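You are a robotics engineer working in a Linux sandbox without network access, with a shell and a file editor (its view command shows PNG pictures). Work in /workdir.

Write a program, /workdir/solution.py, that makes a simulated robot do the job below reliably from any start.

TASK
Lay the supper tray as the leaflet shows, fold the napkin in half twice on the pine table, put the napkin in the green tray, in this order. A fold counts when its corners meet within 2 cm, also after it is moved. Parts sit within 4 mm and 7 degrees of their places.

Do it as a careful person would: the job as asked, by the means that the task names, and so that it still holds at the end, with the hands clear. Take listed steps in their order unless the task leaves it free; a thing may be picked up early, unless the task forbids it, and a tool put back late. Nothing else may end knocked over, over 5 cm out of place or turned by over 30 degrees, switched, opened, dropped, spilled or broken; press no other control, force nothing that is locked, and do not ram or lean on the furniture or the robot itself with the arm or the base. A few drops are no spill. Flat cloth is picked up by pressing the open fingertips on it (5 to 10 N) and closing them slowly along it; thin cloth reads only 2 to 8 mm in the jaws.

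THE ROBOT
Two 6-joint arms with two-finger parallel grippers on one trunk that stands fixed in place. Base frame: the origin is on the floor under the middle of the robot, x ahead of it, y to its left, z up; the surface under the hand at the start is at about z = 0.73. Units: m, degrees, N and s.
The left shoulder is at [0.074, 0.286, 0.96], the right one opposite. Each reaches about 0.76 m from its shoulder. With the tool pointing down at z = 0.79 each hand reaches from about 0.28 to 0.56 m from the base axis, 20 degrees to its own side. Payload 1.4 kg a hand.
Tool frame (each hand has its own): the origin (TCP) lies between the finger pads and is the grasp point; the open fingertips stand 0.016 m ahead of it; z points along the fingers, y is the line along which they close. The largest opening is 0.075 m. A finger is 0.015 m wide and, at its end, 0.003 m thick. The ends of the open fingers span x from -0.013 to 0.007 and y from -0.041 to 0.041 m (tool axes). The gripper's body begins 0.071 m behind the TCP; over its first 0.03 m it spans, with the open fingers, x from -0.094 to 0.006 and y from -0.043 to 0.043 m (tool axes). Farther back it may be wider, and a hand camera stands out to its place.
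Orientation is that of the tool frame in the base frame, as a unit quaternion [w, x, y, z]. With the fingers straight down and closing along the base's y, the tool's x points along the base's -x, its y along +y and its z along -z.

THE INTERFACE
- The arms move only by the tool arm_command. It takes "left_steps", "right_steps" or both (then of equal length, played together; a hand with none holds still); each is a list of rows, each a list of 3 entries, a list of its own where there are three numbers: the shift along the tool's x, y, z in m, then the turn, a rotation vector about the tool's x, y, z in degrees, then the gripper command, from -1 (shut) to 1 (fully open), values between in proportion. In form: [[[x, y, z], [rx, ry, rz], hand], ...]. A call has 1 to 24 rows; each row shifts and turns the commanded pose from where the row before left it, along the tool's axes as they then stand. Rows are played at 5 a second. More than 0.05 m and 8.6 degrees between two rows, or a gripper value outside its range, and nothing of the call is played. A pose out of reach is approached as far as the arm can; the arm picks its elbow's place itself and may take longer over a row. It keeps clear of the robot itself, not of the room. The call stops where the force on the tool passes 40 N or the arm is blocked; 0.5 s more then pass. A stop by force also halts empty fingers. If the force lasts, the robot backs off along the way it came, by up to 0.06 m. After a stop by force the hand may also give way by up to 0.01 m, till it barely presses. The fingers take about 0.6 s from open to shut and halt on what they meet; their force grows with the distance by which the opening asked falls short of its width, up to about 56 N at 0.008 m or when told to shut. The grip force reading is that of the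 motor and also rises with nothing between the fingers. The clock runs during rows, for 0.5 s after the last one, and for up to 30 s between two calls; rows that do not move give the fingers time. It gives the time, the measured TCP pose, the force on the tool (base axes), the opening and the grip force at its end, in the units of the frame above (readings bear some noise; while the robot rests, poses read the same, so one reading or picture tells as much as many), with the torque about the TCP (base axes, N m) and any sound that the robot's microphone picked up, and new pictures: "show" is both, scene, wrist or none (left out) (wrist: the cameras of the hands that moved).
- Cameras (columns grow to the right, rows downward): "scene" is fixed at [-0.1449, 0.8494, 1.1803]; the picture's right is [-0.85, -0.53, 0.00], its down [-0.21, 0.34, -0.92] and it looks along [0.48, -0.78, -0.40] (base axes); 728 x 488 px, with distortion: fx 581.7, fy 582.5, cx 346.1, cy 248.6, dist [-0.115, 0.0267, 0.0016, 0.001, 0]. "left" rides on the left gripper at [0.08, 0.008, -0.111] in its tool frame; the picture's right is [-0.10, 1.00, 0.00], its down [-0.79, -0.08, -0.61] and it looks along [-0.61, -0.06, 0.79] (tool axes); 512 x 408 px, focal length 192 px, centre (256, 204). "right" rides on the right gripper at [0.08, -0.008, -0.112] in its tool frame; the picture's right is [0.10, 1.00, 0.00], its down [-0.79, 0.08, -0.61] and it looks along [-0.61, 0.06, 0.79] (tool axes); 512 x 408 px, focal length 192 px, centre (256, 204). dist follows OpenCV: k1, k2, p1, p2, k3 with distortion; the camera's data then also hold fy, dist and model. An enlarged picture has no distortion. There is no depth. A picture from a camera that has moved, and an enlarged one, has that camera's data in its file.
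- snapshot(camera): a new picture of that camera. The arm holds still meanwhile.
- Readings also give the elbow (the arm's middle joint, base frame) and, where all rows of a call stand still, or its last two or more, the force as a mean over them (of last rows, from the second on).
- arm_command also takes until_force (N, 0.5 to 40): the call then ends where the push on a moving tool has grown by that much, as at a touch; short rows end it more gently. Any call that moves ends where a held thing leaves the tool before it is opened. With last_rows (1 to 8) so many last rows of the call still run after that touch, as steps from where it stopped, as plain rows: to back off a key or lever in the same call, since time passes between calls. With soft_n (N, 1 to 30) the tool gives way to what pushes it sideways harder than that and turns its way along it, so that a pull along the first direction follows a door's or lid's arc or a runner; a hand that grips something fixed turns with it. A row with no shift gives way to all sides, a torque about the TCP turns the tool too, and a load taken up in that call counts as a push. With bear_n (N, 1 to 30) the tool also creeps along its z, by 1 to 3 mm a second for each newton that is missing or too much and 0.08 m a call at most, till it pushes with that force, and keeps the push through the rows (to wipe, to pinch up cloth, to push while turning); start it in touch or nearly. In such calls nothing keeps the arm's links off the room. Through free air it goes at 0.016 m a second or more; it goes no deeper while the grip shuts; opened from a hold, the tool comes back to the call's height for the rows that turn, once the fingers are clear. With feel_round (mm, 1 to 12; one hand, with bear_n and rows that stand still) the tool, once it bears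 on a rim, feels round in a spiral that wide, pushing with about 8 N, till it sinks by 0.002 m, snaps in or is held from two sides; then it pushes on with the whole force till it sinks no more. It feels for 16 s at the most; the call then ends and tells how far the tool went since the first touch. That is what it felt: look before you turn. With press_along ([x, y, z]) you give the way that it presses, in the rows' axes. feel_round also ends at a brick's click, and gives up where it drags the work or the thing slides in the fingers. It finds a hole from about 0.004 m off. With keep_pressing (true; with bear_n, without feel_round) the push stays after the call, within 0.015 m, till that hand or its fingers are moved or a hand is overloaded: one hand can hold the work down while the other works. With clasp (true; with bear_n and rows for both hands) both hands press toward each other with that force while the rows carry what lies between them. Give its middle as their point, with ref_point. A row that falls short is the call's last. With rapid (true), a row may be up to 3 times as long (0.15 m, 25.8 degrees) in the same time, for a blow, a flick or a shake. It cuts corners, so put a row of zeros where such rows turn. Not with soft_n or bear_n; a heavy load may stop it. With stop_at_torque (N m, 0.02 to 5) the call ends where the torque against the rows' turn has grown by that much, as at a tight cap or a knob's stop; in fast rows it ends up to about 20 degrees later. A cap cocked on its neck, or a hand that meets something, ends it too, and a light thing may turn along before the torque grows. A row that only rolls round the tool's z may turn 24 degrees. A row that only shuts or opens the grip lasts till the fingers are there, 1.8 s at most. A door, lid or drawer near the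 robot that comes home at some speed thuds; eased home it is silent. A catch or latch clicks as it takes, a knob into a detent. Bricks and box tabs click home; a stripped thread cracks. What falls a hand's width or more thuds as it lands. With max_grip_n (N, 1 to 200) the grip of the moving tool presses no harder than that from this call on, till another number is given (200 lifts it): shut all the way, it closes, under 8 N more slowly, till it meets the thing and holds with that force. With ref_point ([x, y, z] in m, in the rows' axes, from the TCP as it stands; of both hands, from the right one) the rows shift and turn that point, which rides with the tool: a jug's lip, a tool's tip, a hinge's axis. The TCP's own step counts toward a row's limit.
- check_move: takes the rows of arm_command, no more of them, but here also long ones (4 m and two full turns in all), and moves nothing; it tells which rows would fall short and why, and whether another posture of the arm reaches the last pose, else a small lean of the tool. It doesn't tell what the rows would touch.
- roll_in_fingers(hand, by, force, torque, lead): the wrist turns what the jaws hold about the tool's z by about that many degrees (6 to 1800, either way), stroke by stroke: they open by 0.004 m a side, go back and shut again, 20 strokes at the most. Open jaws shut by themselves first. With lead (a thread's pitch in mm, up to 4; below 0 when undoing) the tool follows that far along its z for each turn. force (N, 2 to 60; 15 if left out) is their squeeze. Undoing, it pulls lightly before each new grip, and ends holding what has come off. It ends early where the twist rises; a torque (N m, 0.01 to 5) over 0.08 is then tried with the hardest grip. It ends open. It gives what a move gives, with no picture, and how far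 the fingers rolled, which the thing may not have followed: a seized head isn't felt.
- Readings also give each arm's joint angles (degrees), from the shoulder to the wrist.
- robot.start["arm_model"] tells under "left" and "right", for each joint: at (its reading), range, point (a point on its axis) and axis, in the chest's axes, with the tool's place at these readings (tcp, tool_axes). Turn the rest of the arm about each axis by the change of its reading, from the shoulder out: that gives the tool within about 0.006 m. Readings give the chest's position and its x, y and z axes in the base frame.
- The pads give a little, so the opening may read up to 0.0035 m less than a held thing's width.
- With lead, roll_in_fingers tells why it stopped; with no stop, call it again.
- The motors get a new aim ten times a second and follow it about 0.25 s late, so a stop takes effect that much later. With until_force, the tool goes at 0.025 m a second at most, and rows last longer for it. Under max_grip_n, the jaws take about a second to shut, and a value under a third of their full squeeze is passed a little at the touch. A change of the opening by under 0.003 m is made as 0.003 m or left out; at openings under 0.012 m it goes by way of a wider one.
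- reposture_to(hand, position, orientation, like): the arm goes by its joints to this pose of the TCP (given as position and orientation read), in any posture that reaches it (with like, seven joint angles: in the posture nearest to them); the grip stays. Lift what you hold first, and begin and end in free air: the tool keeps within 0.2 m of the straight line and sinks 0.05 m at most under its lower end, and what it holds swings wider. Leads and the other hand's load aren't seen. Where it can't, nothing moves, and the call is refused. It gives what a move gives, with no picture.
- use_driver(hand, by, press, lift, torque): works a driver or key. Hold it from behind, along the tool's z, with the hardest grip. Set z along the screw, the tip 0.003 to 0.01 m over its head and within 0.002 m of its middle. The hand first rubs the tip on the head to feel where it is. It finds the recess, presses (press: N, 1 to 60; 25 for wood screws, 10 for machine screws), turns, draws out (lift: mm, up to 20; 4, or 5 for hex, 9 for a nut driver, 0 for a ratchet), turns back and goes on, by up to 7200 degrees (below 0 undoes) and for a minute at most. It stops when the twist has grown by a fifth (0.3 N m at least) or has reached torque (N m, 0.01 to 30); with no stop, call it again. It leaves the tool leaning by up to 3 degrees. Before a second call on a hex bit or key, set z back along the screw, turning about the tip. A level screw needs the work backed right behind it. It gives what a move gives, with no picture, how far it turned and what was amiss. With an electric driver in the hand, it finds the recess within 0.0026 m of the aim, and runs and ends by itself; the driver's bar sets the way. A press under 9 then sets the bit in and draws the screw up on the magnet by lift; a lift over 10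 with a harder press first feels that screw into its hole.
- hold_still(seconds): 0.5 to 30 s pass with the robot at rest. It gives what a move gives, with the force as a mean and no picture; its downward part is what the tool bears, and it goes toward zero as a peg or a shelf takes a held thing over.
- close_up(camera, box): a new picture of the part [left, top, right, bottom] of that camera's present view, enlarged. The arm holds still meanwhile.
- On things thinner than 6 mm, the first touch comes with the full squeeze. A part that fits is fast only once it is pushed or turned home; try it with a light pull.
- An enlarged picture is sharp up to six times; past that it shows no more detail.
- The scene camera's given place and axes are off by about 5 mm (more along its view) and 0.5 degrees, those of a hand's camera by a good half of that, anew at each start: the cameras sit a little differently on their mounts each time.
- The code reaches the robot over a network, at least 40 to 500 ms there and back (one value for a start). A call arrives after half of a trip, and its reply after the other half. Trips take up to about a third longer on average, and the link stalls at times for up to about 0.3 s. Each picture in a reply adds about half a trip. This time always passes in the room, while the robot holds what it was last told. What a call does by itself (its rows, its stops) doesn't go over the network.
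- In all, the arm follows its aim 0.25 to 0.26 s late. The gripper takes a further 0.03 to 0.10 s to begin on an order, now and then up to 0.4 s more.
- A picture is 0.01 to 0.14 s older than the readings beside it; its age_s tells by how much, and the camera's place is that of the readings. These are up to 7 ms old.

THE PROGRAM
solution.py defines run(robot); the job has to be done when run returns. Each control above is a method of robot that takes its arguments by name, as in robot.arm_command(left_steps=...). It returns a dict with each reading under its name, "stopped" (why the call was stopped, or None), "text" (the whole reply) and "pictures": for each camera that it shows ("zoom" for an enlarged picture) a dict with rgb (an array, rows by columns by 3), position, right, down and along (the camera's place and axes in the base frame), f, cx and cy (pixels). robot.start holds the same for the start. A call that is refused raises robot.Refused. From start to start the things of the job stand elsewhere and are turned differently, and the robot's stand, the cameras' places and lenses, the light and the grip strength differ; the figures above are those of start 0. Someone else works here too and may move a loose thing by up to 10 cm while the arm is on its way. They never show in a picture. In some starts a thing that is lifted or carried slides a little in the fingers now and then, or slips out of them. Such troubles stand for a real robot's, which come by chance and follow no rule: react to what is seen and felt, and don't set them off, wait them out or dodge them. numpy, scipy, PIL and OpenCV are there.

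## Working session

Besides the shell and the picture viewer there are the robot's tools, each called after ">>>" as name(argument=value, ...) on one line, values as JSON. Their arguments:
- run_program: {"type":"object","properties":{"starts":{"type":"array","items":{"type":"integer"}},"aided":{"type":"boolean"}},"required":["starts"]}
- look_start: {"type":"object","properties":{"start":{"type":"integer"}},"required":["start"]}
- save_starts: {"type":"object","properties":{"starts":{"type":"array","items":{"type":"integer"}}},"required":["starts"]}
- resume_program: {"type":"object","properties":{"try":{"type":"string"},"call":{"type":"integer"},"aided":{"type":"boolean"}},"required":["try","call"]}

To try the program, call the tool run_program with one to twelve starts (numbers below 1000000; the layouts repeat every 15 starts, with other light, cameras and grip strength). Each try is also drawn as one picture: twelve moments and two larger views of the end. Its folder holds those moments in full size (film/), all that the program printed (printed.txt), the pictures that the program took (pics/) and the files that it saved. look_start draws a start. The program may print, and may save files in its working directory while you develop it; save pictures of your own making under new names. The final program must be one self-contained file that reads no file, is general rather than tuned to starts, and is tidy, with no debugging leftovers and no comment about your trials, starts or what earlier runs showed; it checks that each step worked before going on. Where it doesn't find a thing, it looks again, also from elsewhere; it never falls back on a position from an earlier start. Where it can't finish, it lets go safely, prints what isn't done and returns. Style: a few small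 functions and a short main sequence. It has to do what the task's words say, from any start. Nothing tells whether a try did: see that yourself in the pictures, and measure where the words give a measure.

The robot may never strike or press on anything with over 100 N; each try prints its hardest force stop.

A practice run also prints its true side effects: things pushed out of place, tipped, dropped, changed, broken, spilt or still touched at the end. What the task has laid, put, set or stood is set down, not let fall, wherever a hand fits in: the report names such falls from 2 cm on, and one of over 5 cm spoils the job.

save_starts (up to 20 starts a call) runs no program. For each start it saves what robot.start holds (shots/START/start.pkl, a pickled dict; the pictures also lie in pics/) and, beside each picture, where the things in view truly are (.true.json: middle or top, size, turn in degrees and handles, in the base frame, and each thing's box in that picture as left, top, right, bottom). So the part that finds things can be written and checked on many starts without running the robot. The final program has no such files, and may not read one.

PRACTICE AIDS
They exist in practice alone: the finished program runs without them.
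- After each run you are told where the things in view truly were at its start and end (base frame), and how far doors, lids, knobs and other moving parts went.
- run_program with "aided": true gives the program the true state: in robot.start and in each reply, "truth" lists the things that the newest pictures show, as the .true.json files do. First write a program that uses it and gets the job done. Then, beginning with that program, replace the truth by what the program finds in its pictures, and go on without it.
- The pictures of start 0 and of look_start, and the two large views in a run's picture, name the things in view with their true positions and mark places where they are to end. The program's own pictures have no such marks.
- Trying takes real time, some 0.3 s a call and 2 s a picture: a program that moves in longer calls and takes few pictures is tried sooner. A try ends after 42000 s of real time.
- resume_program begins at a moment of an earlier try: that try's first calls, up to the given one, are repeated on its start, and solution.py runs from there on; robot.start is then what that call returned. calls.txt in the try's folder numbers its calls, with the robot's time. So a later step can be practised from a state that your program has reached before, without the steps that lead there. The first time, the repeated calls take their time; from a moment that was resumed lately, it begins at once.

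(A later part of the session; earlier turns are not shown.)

View /workdir/dev/m1.jpg

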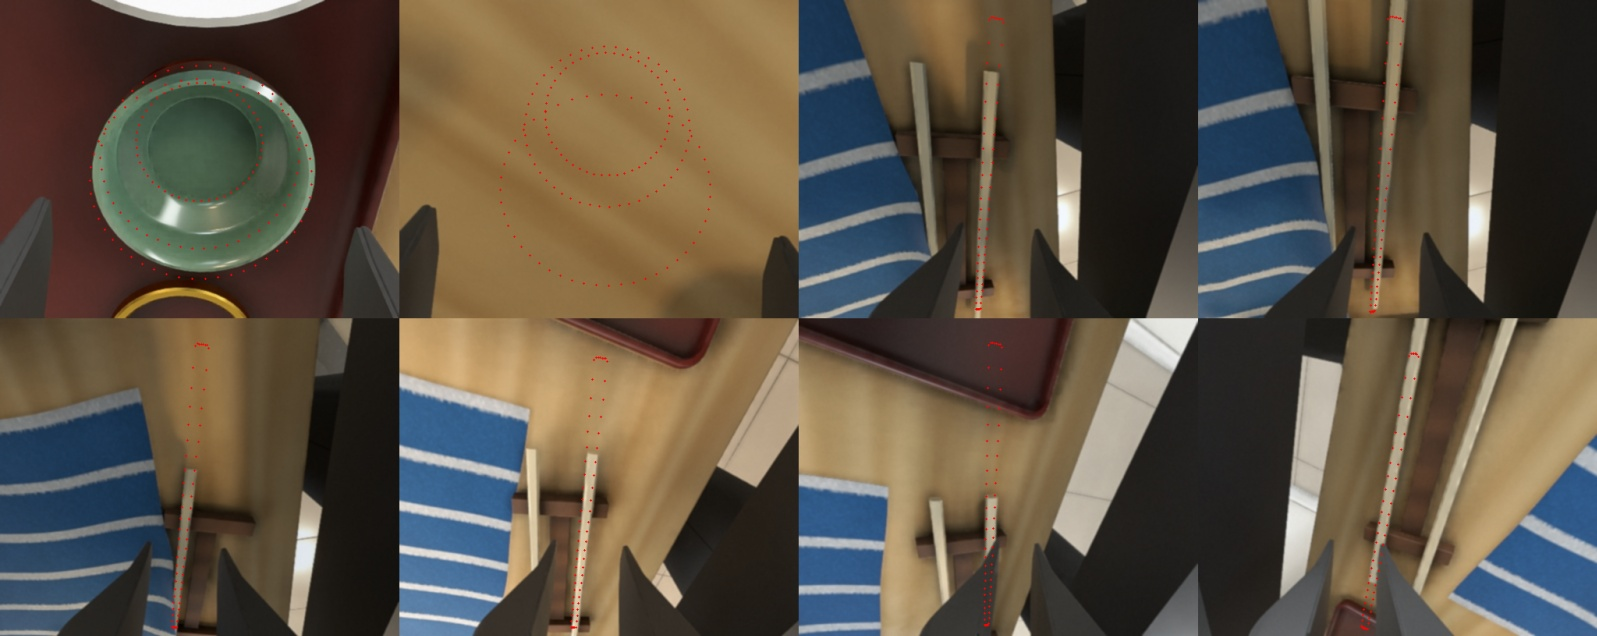

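```bash
cd /workdir && cat src/a_base.py src/b_models.py src/c_seeing.py
```

```text
"""Lay the supper tray, fold the napkin twice and put it in the green tray.

The arms' readings are several degrees off, so each picture of a known thing
also refines a model of each arm's errors. All poses are 4 x 4 matrices in the
base frame, and are true poses unless they are called readings.
"""
import functools
import itertools
from collections import namedtuple

import cv2
import numpy as np
from scipy import ndimage, signal
from scipy.spatial.transform import Rotation

TABLE = 0.73
HANDS = ("left", "right")
WIDE = 0.075    # largest opening of the jaws
TIP = 0.016     # how far the fingertips stand ahead of the TCP
UP = np.array([0.0, 0.0, 1.0])


class Failed(Exception):
    """A step of the job could not be done."""


# ---------------------------------------------------------------- geometry

def unit(v):
    return v / np.maximum(np.linalg.norm(v, axis=-1, keepdims=True), 1e-12)


def turn(rotvec):
    return cv2.Rodrigues(np.array(rotvec, float))[0]


def turn_of(rotation):
    return Rotation.from_matrix(rotation).as_rotvec()


def pose(position=(0, 0, 0), rotation=np.eye(3)):
    result = np.eye(4)
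    result[:3, :3], result[:3, 3] = rotation, position
    return result


def flat_pose(x, y, z=TABLE, yaw=0.0):
    return pose((x, y, z), turn(UP * np.radians(yaw)))


def yaw_of(direction):
    return np.degrees(np.arctan2(direction[1], direction[0]))


def level(frame):
    return flat_pose(*frame[:3, 3], yaw_of(frame[:3, 0]))


def lean_of(frame):
    return np.degrees(np.arccos(np.clip(frame[2, 2], -1, 1)))


def apply(frame, points):
    return np.asarray(points) @ frame[:3, :3].T + frame[:3, 3]


def shifted(frame, by):
    return pose(frame[:3, 3] + by, frame[:3, :3])


def difference(a, b):
    """The shift and the turn, in base axes, that lead from pose a to pose b."""
    return np.r_[b[:3, 3] - a[:3, 3], turn_of(b[:3, :3] @ a[:3, :3].T)]


def advanced(frame, by):
    return pose(frame[:3, 3] + by[:3], turn(by[3:]) @ frame[:3, :3])


def pointing(yaw, tilt=0.0, roll=0.0):
    """Tool axes with the fingers leaning from straight down: by tilt toward yaw, by roll to the left of it."""
    return Rotation.from_euler("ZXY", [yaw, roll, 180 - tilt], degrees=True).as_matrix()


def tips_at(point, rotation):
    return pose(point - TIP * rotation[:, 2], rotation)


def circle(radius, count=48):
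    angles = np.linspace(0, 2 * np.pi, count, endpoint=False)
    return radius * np.c_[np.cos(angles), np.sin(angles), np.zeros(count)]


class Chain:
    """Kinematics of one arm; joint angles are in radians."""

    def __init__(self, model, chest):
        self.used = [j for j, axis in enumerate(model["axis"]) if any(axis)]
        self.axes = unit(np.array(model["axis"])[self.used])
        self.points = np.array(model["point"])[self.used] + chest
        self.home = np.radians(model["at"])[self.used]
        self.limits = np.radians(model["range"])[self.used]
        self.tool = pose(model["tcp"] + chest, turn(turn_of(np.transpose(model["tool_axes"]))))

    def forward(self, joints):
        """The tool's pose and its Jacobian."""
        frame, axes, points = np.eye(4), [], []
        for axis, point, angle in zip(self.axes, self.points, joints - self.home):
            axes.append(frame[:3, :3] @ axis)
            points.append(apply(frame, point))
            rotation = turn(axis * angle)
            frame = frame @ pose(point - rotation @ point, rotation)
        frame = frame @ self.tool
        return frame, np.c_[np.cross(axes, frame[:3, 3] - points), axes].T

    def inverse(self, target, joints):
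        """Joint angles that come nearest to the target, and the distance left over."""
        for _ in range(25):
            frame, jacobian = self.forward(joints)
            error = difference(frame, target)
            if np.abs(error).max() < 2e-5:
                break
            step = jacobian.T @ np.linalg.solve(jacobian @ jacobian.T + 1e-5 * np.eye(6), error)
            joints = joints + step * min(1.0, 0.5 / np.abs(step).max())
            joints[2] = max(joints[2], 0.02)
        return joints, np.linalg.norm(error)


class Estimate:
    """A Kalman filter over named groups of unknowns."""

    def __init__(self):
        self.mean, self.cov, self.slots = np.zeros(0), np.zeros((0, 0)), {}

    def reset(self, name, mean, sigma):
        if name not in self.slots:
            self.slots[name] = len(self.mean) + np.arange(len(sigma))
            self.mean = np.pad(self.mean, (0, len(sigma)))
            self.cov = np.pad(self.cov, (0, len(sigma)))
        self.fade(name, 0.0, sigma)
        self.mean[self.slots[name]] = mean

    def fade(self, name, kept, sigma):
        """Keep only a share of a group, and add new uncertainty to it."""
        slot = self.slots[name]
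        self.mean[slot] *= kept
        self.cov[slot] *= kept
        self.cov[:, slot] *= kept
        self.cov[slot, slot] += np.square(sigma)

    def get(self, name, mean=None):
        return (self.mean if mean is None else mean)[self.slots[name]]

    def put(self, name, frame, sigma):
        self.reset(name, np.r_[frame[:3, 3], turn_of(frame[:3, :3])], sigma)

    def where(self, name, mean=None):
        values = self.get(name, mean)
        return pose(values[:3], turn(values[3:]))

    def solve(self, residuals, names, mean, outlier):
        """A robust Gauss-Newton step from mean; the result is not yet taken over."""
        errors = residuals(mean)
        jacobian = np.zeros((len(errors), len(mean)))
        for i in np.concatenate([self.slots[name] for name in names]):
            nudged = mean.copy()
            nudged[i] += 1e-6
            jacobian[:, i] = (residuals(nudged) - errors) / 1e-6
        prior, step = np.linalg.inv(self.cov), np.zeros(len(mean))
        for scale in outlier * np.array([4, 2, 1, 1, 1]):
            weighted = jacobian.T / (1 + ((errors + jacobian @ step) / scale) ** 2) ** 2
            cov = np.linalg.inv(prior + weighted @ jacobian)
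            step = cov @ (prior @ (self.mean - mean) - weighted @ errors)
        return mean + step, (cov + cov.T) / 2

    def update(self, residuals, names, outlier):
        self.mean, self.cov = self.solve(residuals, names, self.mean, outlier)


# ---------------------------------------------------------------- what things look like

# An outline is the outermost of some rows of points, one under the other. Its colour falls off in
# the level direction outward. With top_only it is used only where the topmost row is outermost.
Edge = namedtuple("Edge", "rows outward colour top_only")

CONTRAST = {
    "red": lambda r, g, b: r - 1.6 * g + 0.45 * b,
    "gold": lambda r, g, b: g - 0.6 * b,
    "green": lambda r, g, b: (1.5 * g - r - 0.5 * b) * 160 / (g + 60),
    "navy": lambda r, g, b: b - r,
    "white": lambda r, g, b: np.minimum(r, b),
}


def round_edge(profile, colour, top_only=False, centre=(0, 0), sense=1):
    rows = np.array([circle(radius) + [*centre, z] for radius, z in profile])
    return Edge(rows, sense * circle(1.0), colour, top_only)


def straight_edges(corners, heights, colour, trim, top_only=False):
    """The sides of an anticlockwise polygon, without its corners."""
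    corners, edges = np.pad(corners, ((0, 0), (0, 1))), []
    for a, b in zip(corners, np.roll(corners, -1, axis=0)):
        along, count = unit(b - a), max(6, int(np.linalg.norm(b - a) / 0.008))
        rows = np.array([np.linspace(a + trim * along, b - trim * along, count) + z * UP for z in heights])
        edges.append(Edge(rows, np.tile(np.cross(along, UP), (count, 1)), colour, top_only))
    return edges


def rectangle(x, y):
    return np.array([(x, y), (-x, y), (-x, -y), (x, -y)])


TRAY_HALF, TRAY_FLOOR, REST_TOP = (0.085, 0.1375), 0.005, 0.0195
GREEN_HALF, GREEN_FLOOR, GREEN_RIM = 0.105, 0.005, 0.030
STAND_HALF, STAND_TOP = (0.035, 0.071), 0.0135
STICK_HALF, STICK_THICK = 0.105, 0.007
NAPKIN = 0.322

# Radius and height of the rim, and of the shoulder and the foot below it.
Vessel = namedtuple("Vessel", "radius height below colour ring")
VESSELS = {
    "rice bowl": Vessel(0.0497, 0.0545, [(0.043, 0.023), (0.0243, 0)], "white", 0.0285),
    "relish dish": Vessel(0.0287, 0.0265, [(0.0273, 0.013), (0.0183, 0)], "green", 0.0225),
    "tea cup": Vessel(0.0267, 0.0575, [(0.0255, 0.013), (0.0203, 0)], "navy", 0.0245),
}
STICKS = ("first chopstick", "second chopstick")

# The leaflet's steps, as places in the tray's frame: x away from the diner, y to the diner's left.
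PLACES = {
    "rice bowl": (0.0225, 0.078, TRAY_FLOOR),
    "relish dish": (0.030, -0.018, TRAY_FLOOR),
    "tea cup": (0.030, -0.094, TRAY_FLOOR),
    "first chopstick": (-0.062, 0, REST_TOP + STICK_THICK / 2),
    "second chopstick": (-0.050, 0, REST_TOP + STICK_THICK / 2),
}
# The jaws' opening before a thing is taken, while it is held, and to let it go.
OPENINGS = {"rice bowl": (0.03, 0.005, 0.02), "relish dish": (WIDE, 0.057, 0.068),
            "tea cup": (WIDE, 0.053, 0.066), **dict.fromkeys(STICKS, (0.018, 0.006, 0.0095))}

STICK_SIDES = straight_edges([(0.0024, STICK_HALF), (-0.0024, STICK_HALF), (-0.0035, -STICK_HALF),
                              (0.0035, -STICK_HALF)], (0.003, -0.003), "white", 0.001)
BODIES = {**{name: np.concatenate(round_edge([v[:2], *v.below], v.colour).rows) for name, v in VESSELS.items()},
          **dict.fromkeys(STICKS, np.concatenate([side.rows[0] for side in STICK_SIDES]))}
EDGES = {
    **{name: [round_edge([v[:2], *v.below], v.colour)] for name, v in VESSELS.items()},
    "tea cup": [round_edge([(0.0267, 0.0575), (0.0255, 0.013)], "navy", True),
                round_edge([(0.0235, 0.0575)], "navy", sense=-1)],
    **dict.fromkeys(STICKS, STICK_SIDES + 4 * [STICK_SIDES[2]]),    # the thick end counts as much as a side
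    "tray": straight_edges(rectangle(*TRAY_HALF), (0.012, 0.003), "red", 0.016)
    + [round_edge([(v.ring + sense * 0.002, z) for z in (0.009, TRAY_FLOOR)], "gold", True, PLACES[name][:2], sense)
       for name, v in VESSELS.items() for sense in (1, -1)],
    "green tray": straight_edges(rectangle(GREEN_HALF, GREEN_HALF), (GREEN_RIM, 0), "green", 0.02, True),
}
# On bare wood the dish is known by its rim alone, as its glossy wall mirrors the wood.
ON_WOOD = {**EDGES, "relish dish": [round_edge([VESSELS["relish dish"][:2]], "green")]}

# Convex pieces of the gripper in the tool's frame; a finger's y counts from its inner face.
FINGER = [
    [(0.006, 0, TIP), (0.006, 0.003, TIP), (-0.009, 0, TIP), (-0.009, 0.003, TIP),
     (0.006, 0, -0.056), (0.006, 0.022, -0.056), (-0.05, 0, -0.056), (-0.05, 0.022, -0.056)],
    [(-0.009, 0, TIP), (-0.094, 0, -0.05), (-0.094, 0.008, -0.056), (0, 0, -0.056), (0, 0.02, -0.056)],
]
PALM = list(itertools.product((-0.09, 0.006), (-0.05, 0.05), (-0.056, -0.1)))
WRIST = [list(itertools.product((0.0, 0.1), (-0.025, 0.025), (-0.1, -0.135))),
         list(itertools.product((-0.09, 0.0), (-0.045, 0.045), (-0.1, -0.2)))]
FINGER_END = np.array([(0.005, 0.0077, -0.012), (0.006, 0.0027, 0.015), (0.006, 0.0002, TIP),
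                       (-0.008, 0.0002, TIP), (-0.02, 0.0002, 0.004)])


def gripper_pieces(opening):
    return [(np.array(piece) + [0, opening / 2, 0]) * [1, side, 1]
            for piece in FINGER for side in (1, -1)] + [np.array(PALM)]


# ---------------------------------------------------------------- seeing

class Arm:
    """One arm with the estimate of its errors."""

    # Joint offsets, shift of the base, shift of the tool, shift and turn of the camera.
    SIGMA = np.r_[np.radians([0.5, 1, 1, 4, 3, 4]), [0.02] * 3, [0.006] * 3, [0.003] * 3, [0.005] * 3]
    # What those leave unexplained; it changes as the joints move.
    SLACK = np.array([0.0012] * 3 + [0.004] * 3)

    def __init__(self, robot, hand, estimate):
        start = robot.start
        self.robot, self.hand, self.estimate, self.slack = robot, hand, estimate, hand + " slack"
        self.chain = Chain(start["arm_model"][hand], np.array(start["chest position"]))
        self.joints = self.chain.home
        estimate.reset(hand, 0.0, self.SIGMA)
        estimate.reset(self.slack, 0.0, self.SLACK)
        self.read(start)
        self.aim, self.asked = self.reading, self.opening
        self.mount = np.linalg.inv(self.reading) @ camera_reading(start["pictures"][hand])
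        self.anchor()

    def anchor(self):
        """Take in that the fingertips lie within some millimetres of their reading."""
        def residuals(mean):
            return (self.tool(mean=mean) - self.reading)[:3, 3] / 0.007
        self.estimate.update(residuals, [self.hand], 9)

    def read(self, reply):
        w, x, y, z = reply[self.hand + "_orientation"]
        self.opening = reply[self.hand + "_opening"]
        self.force = np.array(reply.get(self.hand + "_mean force", reply[self.hand + "_force"]))
        self.follow(pose(reply[self.hand + "_position"], Rotation.from_quat([x, y, z, w]).as_matrix()))

    def follow(self, reading):
        joints = self.chain.inverse(reading, self.joints)[0]
        kept = np.exp(-np.linalg.norm(joints - self.joints))
        self.estimate.fade(self.slack, kept, self.SLACK * np.sqrt(1 - kept ** 2))
        self.reading, self.joints = reading, joints

    def tool(self, joints=None, mean=None):
        errors, slack = self.estimate.get(self.hand, mean), self.estimate.get(self.slack, mean)
        frame = self.chain.forward((self.joints if joints is None else joints) + errors[:6])[0]
        return pose(apply(frame, errors[9:12]) + errors[6:9] + slack[:3], turn(slack[3:]) @ frame[:3, :3])

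    def camera_in_tool(self, mean=None):
        errors = self.estimate.get(self.hand, mean)
        return pose(self.mount[:3, 3] + errors[12:15], turn(errors[15:]) @ self.mount[:3, :3])

    def joints_for(self, target):
        """The joint readings at which the tool truly has this pose, and the distance left over."""
        errors, slack = self.estimate.get(self.hand), self.estimate.get(self.slack)
        rotation = turn(-slack[3:]) @ target[:3, :3]
        position = target[:3, 3] - slack[:3] - errors[6:9] - rotation @ errors[9:12]
        joints, miss = self.chain.inverse(pose(position, rotation), self.chain.home)
        return joints - errors[:6], miss

    def reading_for(self, target):
        joints = self.joints_for(target)[0]
        return self.chain.forward(joints)[0] @ np.linalg.inv(self.tool(joints)) @ target

    def room(self, target):
        """Degrees left to the nearest joint limit, or to a stretched elbow; below 0 out of reach."""
        joints, miss = self.joints_for(target)
        low, high = self.chain.limits.T
        return -90.0 if miss > 1e-3 else np.degrees(min(*(joints - low), *(high - joints), joints[2] - 0.2))


def camera_reading(picture):
    axes = np.c_[picture["right"], picture["down"], picture["along"]]
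    return pose(picture["position"], turn(turn_of(axes)))


class View:
    """A picture from a hand's camera. It is to be used before that hand moves on."""

    def __init__(self, arm, picture):
        arm.follow(camera_reading(picture) @ np.linalg.inv(arm.mount))
        self.arm, self.f, self.centre = arm, picture["f"], np.array([picture["cx"], picture["cy"]]) - 0.5
        self.rgb = cv2.GaussianBlur(picture["rgb"].astype(np.float32), (0, 0), 0.7)

    def camera(self, mean=None):
        return self.arm.tool(mean=mean) @ self.arm.camera_in_tool(mean)

    def pixels(self, points, camera=None):
        local = apply(np.linalg.inv(self.camera() if camera is None else camera), points)
        return self.f * local[..., :2] / np.maximum(local[..., 2:], 1e-3) + self.centre

    def on_plane(self, pixels, z):
        camera = self.camera()
        rays = np.c_[(pixels - self.centre) / self.f, np.ones(len(pixels))] @ camera[:3, :3].T
        return camera[:3, 3] + rays * (z - camera[2, 3]) / np.minimum(rays[:, 2:], -1e-3)

    def open_pixels(self):
        """1 where the hand's own gripper doesn't hide the room."""
        mask = np.ones(self.rgb.shape[:2], np.float32)
        for piece in gripper_pieces(self.arm.opening):
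            outline = cv2.convexHull(np.int32(self.pixels(piece, self.arm.camera_in_tool()).round()))
            cv2.fillConvexPoly(mask, outline, 0)
            cv2.polylines(mask, [outline], True, 0, int(self.f / 50))
        return mask

    def colours(self):
        """Masks of the colours that tell the things apart."""
        r, g, b = np.moveaxis(np.log(self.rgb + 6), -1, 0)
        warm, tint = g - b, r - 1.45 * g + 0.45 * b
        lit = self.rgb.max(axis=2) > 35
        woody = lit & (np.abs(tint) < 0.13) & (warm > 0.25)
        wood = np.median(warm[woody]) if woody.mean() > 0.05 else 0.42
        blue = lit & (warm < wood - 0.55) & (tint < -0.25)
        return {
            "red": lit & (tint > 0.25),
            "brown": (tint > 0.14) & (warm > 0.1),
            "green": lit & (tint < -0.16) & (warm > -0.04),
            "blue": blue,
            "navy": (warm < wood - 0.48) & ~ndimage.binary_dilation(blue, iterations=4),
            "wood": woody & (warm > wood - 0.14),
            "white": (np.abs(tint) < 0.1) & (warm > -0.1) & (warm < wood - 0.2) & (self.rgb[..., 1] > 70),
        }


def sample(image, pixels):
    pixels = np.float32(np.clip(pixels, -9999, 9999))
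    return cv2.remap(np.float32(image), pixels[..., 0], pixels[..., 1], cv2.INTER_LINEAR)


def find_edge(view, edge, frame, camera, reach, clear):
    """Search across an edge for its step in colour: its points in view, their pixels, normals, success."""
    eye = apply(np.linalg.inv(frame), camera[:3, 3])
    outermost = np.arctan2(np.sum((edge.rows - eye) * edge.outward, axis=2), eye[2] - edge.rows[..., 2]).argmax(axis=0)
    rows = np.arange(len(outermost))
    points = edge.rows[outermost, rows]
    pixels = view.pixels(apply(frame, points), camera)
    along = unit(view.pixels(apply(frame, points + 1e-4 * np.cross(UP, edge.outward)), camera) - pixels)
    normals = along[:, ::-1] * [-1, 1]
    scale = view.f / np.linalg.norm(points - eye, axis=1)
    offsets = np.outer(np.maximum(reach * scale, 2.5), np.linspace(-1.25, 1.25, 51))
    lines = pixels[:, None] + offsets[..., None] * normals[:, None]
    profile = np.mean([sample(view.rgb, lines + aside * along[:, None]) for aside in (-1.5, 0, 1.5)], axis=0)
    spacing = np.median(offsets[:, 1] - offsets[:, 0])
    blur = max(1.0, 0.8 / spacing)
    drop = -ndimage.gaussian_filter1d(CONTRAST[edge.colour](*np.moveaxis(profile, -1, 0)), blur, order=1)
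    drop *= 2.5 * blur / (profile.mean(axis=(1, 2))[:, None] + 20)
    best = 4 + np.argmax((drop * np.exp(-np.linspace(-1, 1, 51) ** 2))[:, 4:-4], axis=1)
    found = (drop[rows, best] > 0.04) & (best > 4) & (best < 46)
    free = sample(clear, lines) > 0.99
    seen = free[:, 20:31].all(axis=1) & ~(edge.top_only & (outermost > 0))
    found &= free[rows, best - 4] & free[rows, best + 4]
    return [a[seen] for a in (points, lines[rows, best], normals / np.hypot(1, 0.0008 * scale)[:, None], found)]


def fit(view, name, reach=0.005, least=0.55, mean=None, edges=EDGES):
    """Lay a thing's edges on the picture; if enough of them match, update its pose and the arm's errors."""
    estimate, clear = view.arm.estimate, view.open_pixels()
    for other in VESSELS.keys() & estimate.slots.keys() - {name}:
        outline = view.pixels(apply(estimate.where(other), BODIES[other]))
        if np.abs(outline).max() < 1e4:
            cv2.fillConvexPoly(clear, cv2.convexHull(np.int32(outline)), 0)
    mean = estimate.mean if mean is None else mean

    def residuals(values):
        expected = view.pixels(apply(estimate.where(name, values), points[found]), view.camera(values))
        return np.sum((expected - pixels[found]) * normals[found], axis=1)

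    for width in [*np.geomspace(reach, 0.0015, 2 + int(reach / 0.004)), 0.0015]:
        parts = [find_edge(view, edge, estimate.where(name, mean), view.camera(mean), width, clear)
                 for edge in edges[name]]
        points, pixels, normals, found = map(np.concatenate, zip(*parts))
        if found.sum() < 12:
            return False
        mean, cov = estimate.solve(residuals, [view.arm.hand, view.arm.slack, name], mean, max(0.8, width / 0.003))
    matched = np.sum(np.abs(residuals(mean)) < 1.0)
    TRACE("fit", view, name, mean, points, pixels, found, matched, residuals(mean))  # DEV
    if matched < max(12, least * len(found)):
        return False
    estimate.mean, estimate.cov = mean, cov
    return True


def fit_fingers(view):
    """Correct the camera's place on the hand by where the ends of the open fingers show."""
    arm = view.arm
    ends = [(FINGER_END + [0, arm.opening / 2, 0]) * [1, side, 1] for side in (1, -1)]
    slopes = np.gradient(cv2.GaussianBlur(np.log(view.rgb + 10), (0, 0), view.f / 400), axis=(1, 0))
    shifts = np.array(list(itertools.product(np.linspace(-0.07, 0.07, 85) * view.f, repeat=2)))
    seen = []
    for end in ends:
        corners = view.pixels(end, arm.camera_in_tool())
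        outline = np.concatenate([np.linspace(a, b, count, endpoint=False)
                                  for a, b, count in zip(corners, corners[1:], (24, 4, 12, 12))])
        along, lines = unit(np.diff(outline, axis=0)), outline[:-1] + shifts[:, None]
        step = sample(slopes[0], lines) * along[:, 1:] - sample(slopes[1], lines) * along[:, :1]
        seen.append(corners[2] + shifts[np.sqrt(np.linalg.norm(step, axis=2)).sum(axis=1).argmax()])

    def residuals(mean):
        expected = view.pixels([end[2] for end in ends], arm.camera_in_tool(mean))
        return np.ravel(expected - seen) / (0.003 * view.f)

    arm.estimate.update(residuals, [arm.hand], 6)
    TRACE("fingers", np.round(residuals(arm.estimate.mean), 1))  # DEV


# The table seen from above, as a grid of cells.
CELL = 0.002
GRID = np.stack(np.meshgrid(np.arange(0.1, 0.9, CELL), np.arange(-0.7, 0.6, CELL), indexing="ij"), axis=-1)


def from_above(view, z=TABLE):
    """The colour masks laid on the level plane at z; under "seen", where the view reaches."""
    pixels = view.pixels(np.dstack([GRID, np.full(GRID.shape[:2], z)]))
    seen = sample(view.open_pixels(), pixels) > 0.99
    masks = {name: seen & (sample(mask, pixels) > 0.5) for name, mask in view.colours().items()}
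    return {"seen": seen, "rgb": sample(view.rgb, pixels), **masks}


def stencil(outlines, yaw, margin):
    """Grid masks of some convex outlines turned by yaw, and of a band round them."""
    size = int((np.linalg.norm(np.concatenate(outlines), axis=1).max() + margin) / CELL) + 2
    inside = np.zeros((2 * size + 1, 2 * size + 1), np.uint8)
    for outline in outlines:
        cells = outline[:, :2] @ flat_pose(0, 0, 0, yaw)[:2, :2].T / CELL + size
        cv2.fillConvexPoly(inside, np.int32(cells[:, ::-1].round()), 1)
    distance = cv2.distanceTransform(1 - inside, cv2.DIST_L2, 3) * CELL
    return np.float32(inside), np.float32((distance > 0.4 * margin) & (distance < margin))


def best_match(mask, around, seen, outlines, yaws=(0,), margin=0.02):
    """Where the outlines are filled by one mask and surrounded by the other: (score, x, y, yaw)."""
    def share(image, kernel):
        total, visible = (cv2.filter2D(np.float32(a), -1, kernel, borderType=cv2.BORDER_CONSTANT)
                          for a in (image & seen, seen))
        return total / np.maximum(visible, 0.6 * kernel.sum())

    matches = []
    for yaw in yaws:
        inside, band = stencil(outlines, yaw, margin)
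        score = share(mask, inside) * share(around, band)
        score = cv2.GaussianBlur(score, (0, 0), 2)
        cell = np.unravel_index(score.argmax(), score.shape)
        matches.append((score[cell], *GRID[cell], yaw))
    return max(matches)
```

```bash
cd /workdir && cat src/d_moving.py src/e_survey.py src/f_finding.py
```

```text
# ---------------------------------------------------------------- moving

PLAY = np.radians(0.45)    # how far a joint at rest may lag behind its command


def row(begin, end, opening):
    step = np.linalg.inv(begin) @ end
    return [step[:3, 3].tolist(), np.degrees(turn_of(step[:3, :3])).tolist(),
            float(np.clip(2 * opening / WIDE - 1, -1, 1))]


def allowed(arm, path, opening):
    """Whether the arm can pass through these poses, with a little to spare toward the robot's body."""
    if min(map(arm.room, path)) < 1:
        return False
    readings = [arm.aim] + [arm.reading_for(shifted(target, (-0.005, 0, 0))) for target in path]
    steps = [row(a, b, opening) for a, b in zip(readings, readings[1:])]
    return "fall short" not in arm.robot.check_move(**{arm.hand + "_steps": steps})["text"]


def play(rows, **options):
    """Send each arm's rows of (reading, opening); the reply to the last call."""
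    for first in range(0, max(map(len, rows.values())), 24):
        steps = {}
        for arm, own in rows.items():
            for reading, arm.asked in own[first:first + 24]:
                steps.setdefault(arm.hand + "_steps", []).append(row(arm.aim, reading, arm.asked))
                arm.aim = reading
        reply = arm.robot.arm_command(**steps, **options)
        reply["stopped"] = reply["stopped"] or next((key for key in reply if "out of reach" in key), None)
        for arm in rows:
            arm.read(reply)
            jacobian = arm.chain.forward(arm.joints)[1]
            lag = np.clip(np.linalg.pinv(jacobian) @ difference(arm.reading, arm.aim), -PLAY, PLAY)
            arm.aim = arm.reading if reply["stopped"] else advanced(arm.reading, jacobian @ lag)
        if reply["stopped"]:
            break
    return reply


def move(paths, step=0.03, opening=None, **options):
    """Lead each arm through its poses, the arms in step with each other; the opening is for the last leg."""
    rows, stations = {arm: [(arm.aim, None)] for arm in paths}, list(zip(*paths.values()))
    for targets in stations:
        if min(arm.room(target) for arm, target in zip(paths, targets)) < 0:
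            raise Failed("a pose is out of reach")
        legs = {arm: (rows[arm][-1][0], difference(rows[arm][-1][0], arm.reading_for(target)))
                for arm, target in zip(paths, targets)}
        count = 1 + int(max(max(np.linalg.norm(way[:3]) / step, np.linalg.norm(way[3:]) / 0.14)
                            for _, way in legs.values()))
        for arm, (begin, way) in legs.items():
            jaws = opening if opening is not None and targets is stations[-1] else arm.asked
            rows[arm] += [(advanced(begin, way * (i + 1) / count), jaws) for i in range(count)]
    reply = play({arm: own[1:] for arm, own in rows.items()}, **options)
    if reply["stopped"] and "until_force" not in options:
        raise Failed(f"a move was stopped: {reply['stopped']}")
    return reply


def grip(arms, opening, count=1, **options):
    return play({arm: [(arm.aim, value) for value in np.linspace(arm.asked, opening, count + 1)[1:]]
                 for arm in arms}, **options)


def steer(targets):
    """A short move, reckoned from where the hands have got to, which makes up for the joints' friction."""
    errors = {arm: difference(arm.tool(), target) for arm, target in targets.items()}
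    count = 1 + int(max(np.linalg.norm(error * [1, 1, 1, 0.1, 0.1, 0.1]) for error in errors.values()) / 0.007)
    reply = play({arm: [(advanced(arm.aim, error * (i + 1) / count), arm.asked) for i in range(count)]
                  for arm, error in errors.items()})
    TRACE("steer", *[np.round(difference(t, a.tool())[:3] * 1e3, 1) for a, t in targets.items()])  # DEV
    if reply["stopped"]:
        raise Failed(f"a move was stopped: {reply['stopped']}")


def glance(arm, around=None):
    """A new picture from this hand: all of its view, or enlarged to just hold the points."""
    if around is None:
        return View(arm, arm.robot.snapshot(camera=arm.hand)["pictures"][arm.hand])
    lens = arm.robot.start["pictures"][arm.hand]
    size = np.array(lens["rgb"].shape[1::-1])
    local = apply(np.linalg.inv(arm.tool() @ arm.camera_in_tool()), around)
    pixels = lens["f"] * local[:, :2] / np.maximum(local[:, 2:], 1e-3) + [lens["cx"], lens["cy"]]
    low = np.clip(pixels.min(axis=0), 0, size - 64)
    box = np.r_[low, np.clip(pixels.max(axis=0), low + 64, size)]
    return View(arm, arm.robot.close_up(camera=arm.hand, box=[int(v) for v in box])["pictures"]["zoom"])


# ---------------------------------------------------------------- looking round

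# Poses (x, y, z, yaw, tilt, roll) of the left and the right hand, well above all that stands on the table.
LOOKOUTS = [
    ((0.33, 0.28, 0.93, 0, -5, 0), (0.30, -0.28, 0.93, 0, -5, 0)),
    ((0.38, 0.28, 0.90, 70, 5, 0), (0.36, -0.20, 0.88, -75, 10, 0)),
    ((0.35, -0.08, 0.90, -5, -5, -20), (0.45, -0.32, 0.93, 0, 0, 0)),
    ((0.40, 0.28, 0.88, -75, 15, 0), (0.38, -0.30, 0.88, 70, 15, 0)),
]
TRAYS = {"tray": ("red", TRAY_HALF, 0.008), "green tray": ("green", (GREEN_HALF, GREEN_HALF), 0.02)}


def lookout(x, y, z, *angles):
    return pose((x, y, z), pointing(*angles))


def find_tray(view, name, known):
    """Search the whole view for one of the trays; if its place is known, this tells the arm's errors."""
    estimate, (colour, half, height) = view.arm.estimate, TRAYS[name]
    masks = from_above(view, TABLE + height)
    score, x, y, yaw = best_match(masks[colour], ~masks[colour], masks["seen"], [rectangle(*half)], range(-40, 45, 8))
    TRACE("find", name, np.round([score, x, y, yaw], 3))  # DEV
    if score < 0.5:
        return False
    if not known:
        estimate.put(name, flat_pose(x, y, TABLE, yaw), [0.05, 0.05, 1e-4, 1e-4, 1e-4, 0.2])
    middle = view.pixels((x, y, TABLE))
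    mean, _ = estimate.solve(lambda m: (view.pixels(estimate.get(name, m)[:3], view.camera(m)) - middle) / 4,
                             [view.arm.hand, name], estimate.mean, 99)
    return fit(view, name, 0.014 if known else 0.025, mean=mean)


def find_wall(view):
    """Where the table ends to the right of the tray, counted from the tray's middle."""
    estimate, masks = view.arm.estimate, from_above(view)
    x, y = estimate.get("tray")[:2]
    rows, ys = np.abs(GRID[:, 0, 0] - x - 0.15) < 0.2, GRID[0, :, 1]
    bare = masks["wood"][rows].sum(axis=0) <= 0.25 * masks["seen"][rows].sum(axis=0)
    wall = ys[bare & (ys < y - TRAY_HALF[1] - 0.02)].max()
    TRACE("wall", wall - y)  # DEV
    return wall - y


def survey(arms):
    """Look at the trays from several sides, which finds them and tells the arms' errors."""
    reply, known, walls, views = arms[0].robot.start, set(), [], {arm: [] for arm in arms}
    for poses in [None] + LOOKOUTS:
        if poses:
            reply = move({arm: [lookout(*p)] for arm, p in zip(arms, poses)}, show="wrist")
        for arm, nearest in zip(arms[::-1], TRAYS):
            view = View(arm, reply["pictures"][arm.hand])
            views[arm].append(view)
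            for name in dict.fromkeys([nearest, "tray"]):
                if (name == nearest or name in known) and find_tray(view, name, name in known):
                    known.add(name)
            if nearest == "tray" and "tray" in known:
                walls.append(find_wall(view))
    for arm in arms:
        view = View(arm, reply["pictures"][arm.hand])
        view.rgb = np.mean([v.rgb for v in views[arm]], axis=0)
        fit_fingers(view)
    if len(known) < len(TRAYS):
        raise Failed("the trays were not found")
    arm.estimate.reset("wall", arm.estimate.get("tray")[1] + np.median(walls), [0.01])


# ---------------------------------------------------------------- finding a way

HOVER = 0.05
CLEAR = TABLE + 0.11    # a hand at this height passes over all that stands on the table


def hand_points(opening):
    """Points all over the hand, in the tool's frame."""
    return np.concatenate([np.linspace(a, b, 5) for piece in gripper_pieces(opening) + WRIST
                           for a, b in itertools.combinations(np.array(piece), 2)])


def clearance(estimate, points, but=None):
    """How far the points stay from the wall and from the vessels."""
    gaps = [points[:, 1].min() - estimate.get("wall")[0]]
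    for name in VESSELS.keys() & estimate.slots.keys() - {but}:
        x, y, z = (points - estimate.get(name)[:3]).T
        gaps.append(np.maximum(np.hypot(x, y) - VESSELS[name].radius, z - VESSELS[name].height).min())
    return min(gaps)


def plan_way(arm, begin, end, points, heights, load=None):
    """The lowest, and then the straightest, way on which these points of the tool pass the other things."""
    def gap(frame):
        return clearance(arm.estimate, apply(frame, points), load)

    way = (end - begin)[:3, 3]
    halfway = arm.tool((arm.joints_for(begin)[0] + arm.joints_for(end)[0]) / 2)[:3, :3]
    asides = sorted(np.linspace(-0.12, 0.12, 13), key=abs)
    for height, aside, share in itertools.product(heights, asides, (0.5, 0.25, 0.75)):
        bend = pose(begin[:3, 3] + share * way + aside * unit(np.cross(UP, way)), halfway)
        if load:
            bend[:3, :3] = advanced(begin, share * difference(begin, end))[:3, :3]
        path = [shifted(frame, height * UP) for frame in (begin, bend, end)]
        needed = min(0.012, gap(path[0]) - 0.002, gap(path[2]) - 0.002)
        if all(gap(advanced(a, part * difference(a, b))) > needed for a, b in zip(path, path[1:])
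               for part in np.linspace(0, 1, 9)) and allowed(arm, path, arm.opening):
            TRACE("way", height, share, round(aside, 2), round(needed, 3))  # DEV
            return path
    raise Failed("there is no free way for the hand")


def travel(arm, target, opening):
    """Take the empty hand up, across and down to a pose."""
    begin, end = (shifted(frame, max(0, CLEAR - frame[2, 3]) * UP) for frame in (arm.tool(), target))
    path = plan_way(arm, begin, end, hand_points(max(opening, arm.opening)), (0, -0.02))
    move({arm: path + [target] * (not np.allclose(path[-1], target))}, opening=opening)


def overlook(arm, point, distance=0.32):
    """A pose from which the hand's camera has the point in the middle of its free view."""
    yaw = yaw_of(point - arm.chain.points[0])
    sight = arm.mount[:3, 3] + distance * np.array([-0.2, 0, 0.98])
    targets = [pose(point - pointing(yaw, tilt) @ sight, pointing(yaw, tilt)) for tilt in range(-10, 46, 5)]
    return max(targets, key=lambda target: min(arm.room(target), 25))


# ---------------------------------------------------------------- finding the tableware

# How uncertain the place and the lean of a thing are.
STANDING = [0.02, 0.02, 0.0005, 0.01, 0.01]
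PERCHED = [0.01, 0.01, 0.003, 0.08, 0.08]
# Places to look at, in the tray's frame.
SEARCHED = [(0.17, 0, 0), (0.29, 0, 0), (0, 0.3, 0), (0.2, 0.15, 0), (0, 0.15, 0), (0, 0, 0)]


def place_of(estimate, name):
    return estimate.where("tray") @ pose(PLACES[name])


def spot_vessel(view, name):
    """The place with the best round rim of the right size and colour."""
    vessel = VESSELS[name]
    masks = from_above(view, TABLE + vessel.height)
    dx, dy = np.gradient(cv2.GaussianBlur(np.log(masks["rgb"] + 10), (0, 0), 0.8), axis=(0, 1))
    grain = np.sum((dx + 1j * dy) ** 2, axis=2) / (np.sum(dx ** 2 + dy ** 2, axis=2) + 0.003) * masks["seen"]
    cells = np.add.outer(np.arange(-30, 31), 1j * np.arange(-30, 31)) * CELL
    ring = np.exp(-((np.abs(cells) - vessel.radius) / CELL) ** 2)
    roundness = signal.fftconvolve(grain, ring * np.exp(-2j * np.angle(cells)) / ring.sum(), "same").real
    colour, napkin = (cv2.GaussianBlur(np.float32(masks[key]), (0, 0), 0.7 * vessel.radius / CELL)
                      for key in (vessel.colour, "blue"))
    reached = np.linalg.norm(GRID - view.arm.chain.points[0, :2], axis=2) < 0.72
    score = roundness * np.minimum(colour / (0.1 if vessel.colour == "navy" else 0.3), 1) * (napkin < 0.2) * reached
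    cell = np.unravel_index(score.argmax(), score.shape)
    TRACE("spot", name, round(score[cell], 2), round(colour[cell], 2), GRID[cell])  # DEV
    return flat_pose(*GRID[cell]) if score[cell] > 0.35 else None


def spot_stick(view, name):
    """The pose of the best pale line, other than the one that the other chopstick makes."""
    estimate, height = view.arm.estimate, TABLE + STAND_TOP + STICK_THICK / 2
    masks = from_above(view, height)
    pale = np.log(masks["rgb"].min(axis=2) + 10)
    ridge = cv2.morphologyEx(pale, cv2.MORPH_TOPHAT, np.ones((7, 7))) > 0.16
    ridge &= ~ndimage.binary_closing(masks["blue"], iterations=5)
    for other in set(STICKS) & estimate.slots.keys() - {name}:
        local = np.abs((GRID - estimate.get(other)[:2]) @ estimate.where(other)[:2, :2])
        ridge &= (local[..., 0] > 0.007) | (local[..., 1] > STICK_HALF + 0.01)
    ground = masks["wood"] | masks["brown"] | masks["red"] | masks["blue"]
    score, x, y, yaw = best_match(ridge, ground, masks["seen"], [rectangle(0.002, STICK_HALF)], range(-50, 51, 2))
    TRACE("spot", name, np.round([score, x, y, yaw], 3))  # DEV
    return flat_pose(x, y, height, yaw) if score > 0.3 else None


def look(arm):
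    """A new picture; the trays in it tell the arm's present errors."""
    view = glance(arm)
    view.trays = [name for name in TRAYS if fit(view, name, 0.006)]
    return view


def measure(arm, name, frame):
    """Find a thing close to where it is expected, in an enlarged picture."""
    over_tray = np.all(np.abs(apply(np.linalg.inv(arm.estimate.where("tray")), frame[:3, 3])[:2]) < np.add(TRAY_HALF, 0.02))
    if name in VESSELS:
        arm.estimate.put(name, frame, (PERCHED if over_tray else STANDING) + [1e-4])
    else:
        arm.estimate.put(name, frame, [0.02, 0.02, 0.001, 0.015, 1e-4, 0.1])
    view = glance(arm, np.concatenate([apply(frame, BODIES[name]) + margin for margin in circle(0.015, 4)]))
    return fit(view, name, *((0.008, 0.6) if name in VESSELS else (0.005, 0.72)), edges=EDGES if over_tray else ON_WOOD)


def find(view, name):
    """Search the whole view for a piece of tableware."""
    frame = (spot_vessel if name in VESSELS else spot_stick)(view, name)
    return frame is not None and measure(view.arm, name, frame)


def search(arm, names):
    """Look where the things were seen last, and then from elsewhere, till they are found."""
    estimate, missing = arm.estimate, list(names)
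    tray = estimate.where("tray")
    points = [estimate.get(name)[:3] for name in names if name in estimate.slots]
    for x, y, _ in points + list(apply(tray, SEARCHED if names[0] in VESSELS else SEARCHED[2:])):
        travel(arm, overlook(arm, np.array([max(x, 0.28), max(y, tray[1, 3] - 0.03), TABLE])), WIDE)
        view = look(arm)
        missing = [name for name in missing if not find(view, name)]
        if not missing:
            return
    raise Failed(f"the {missing[0]} was not found")
```

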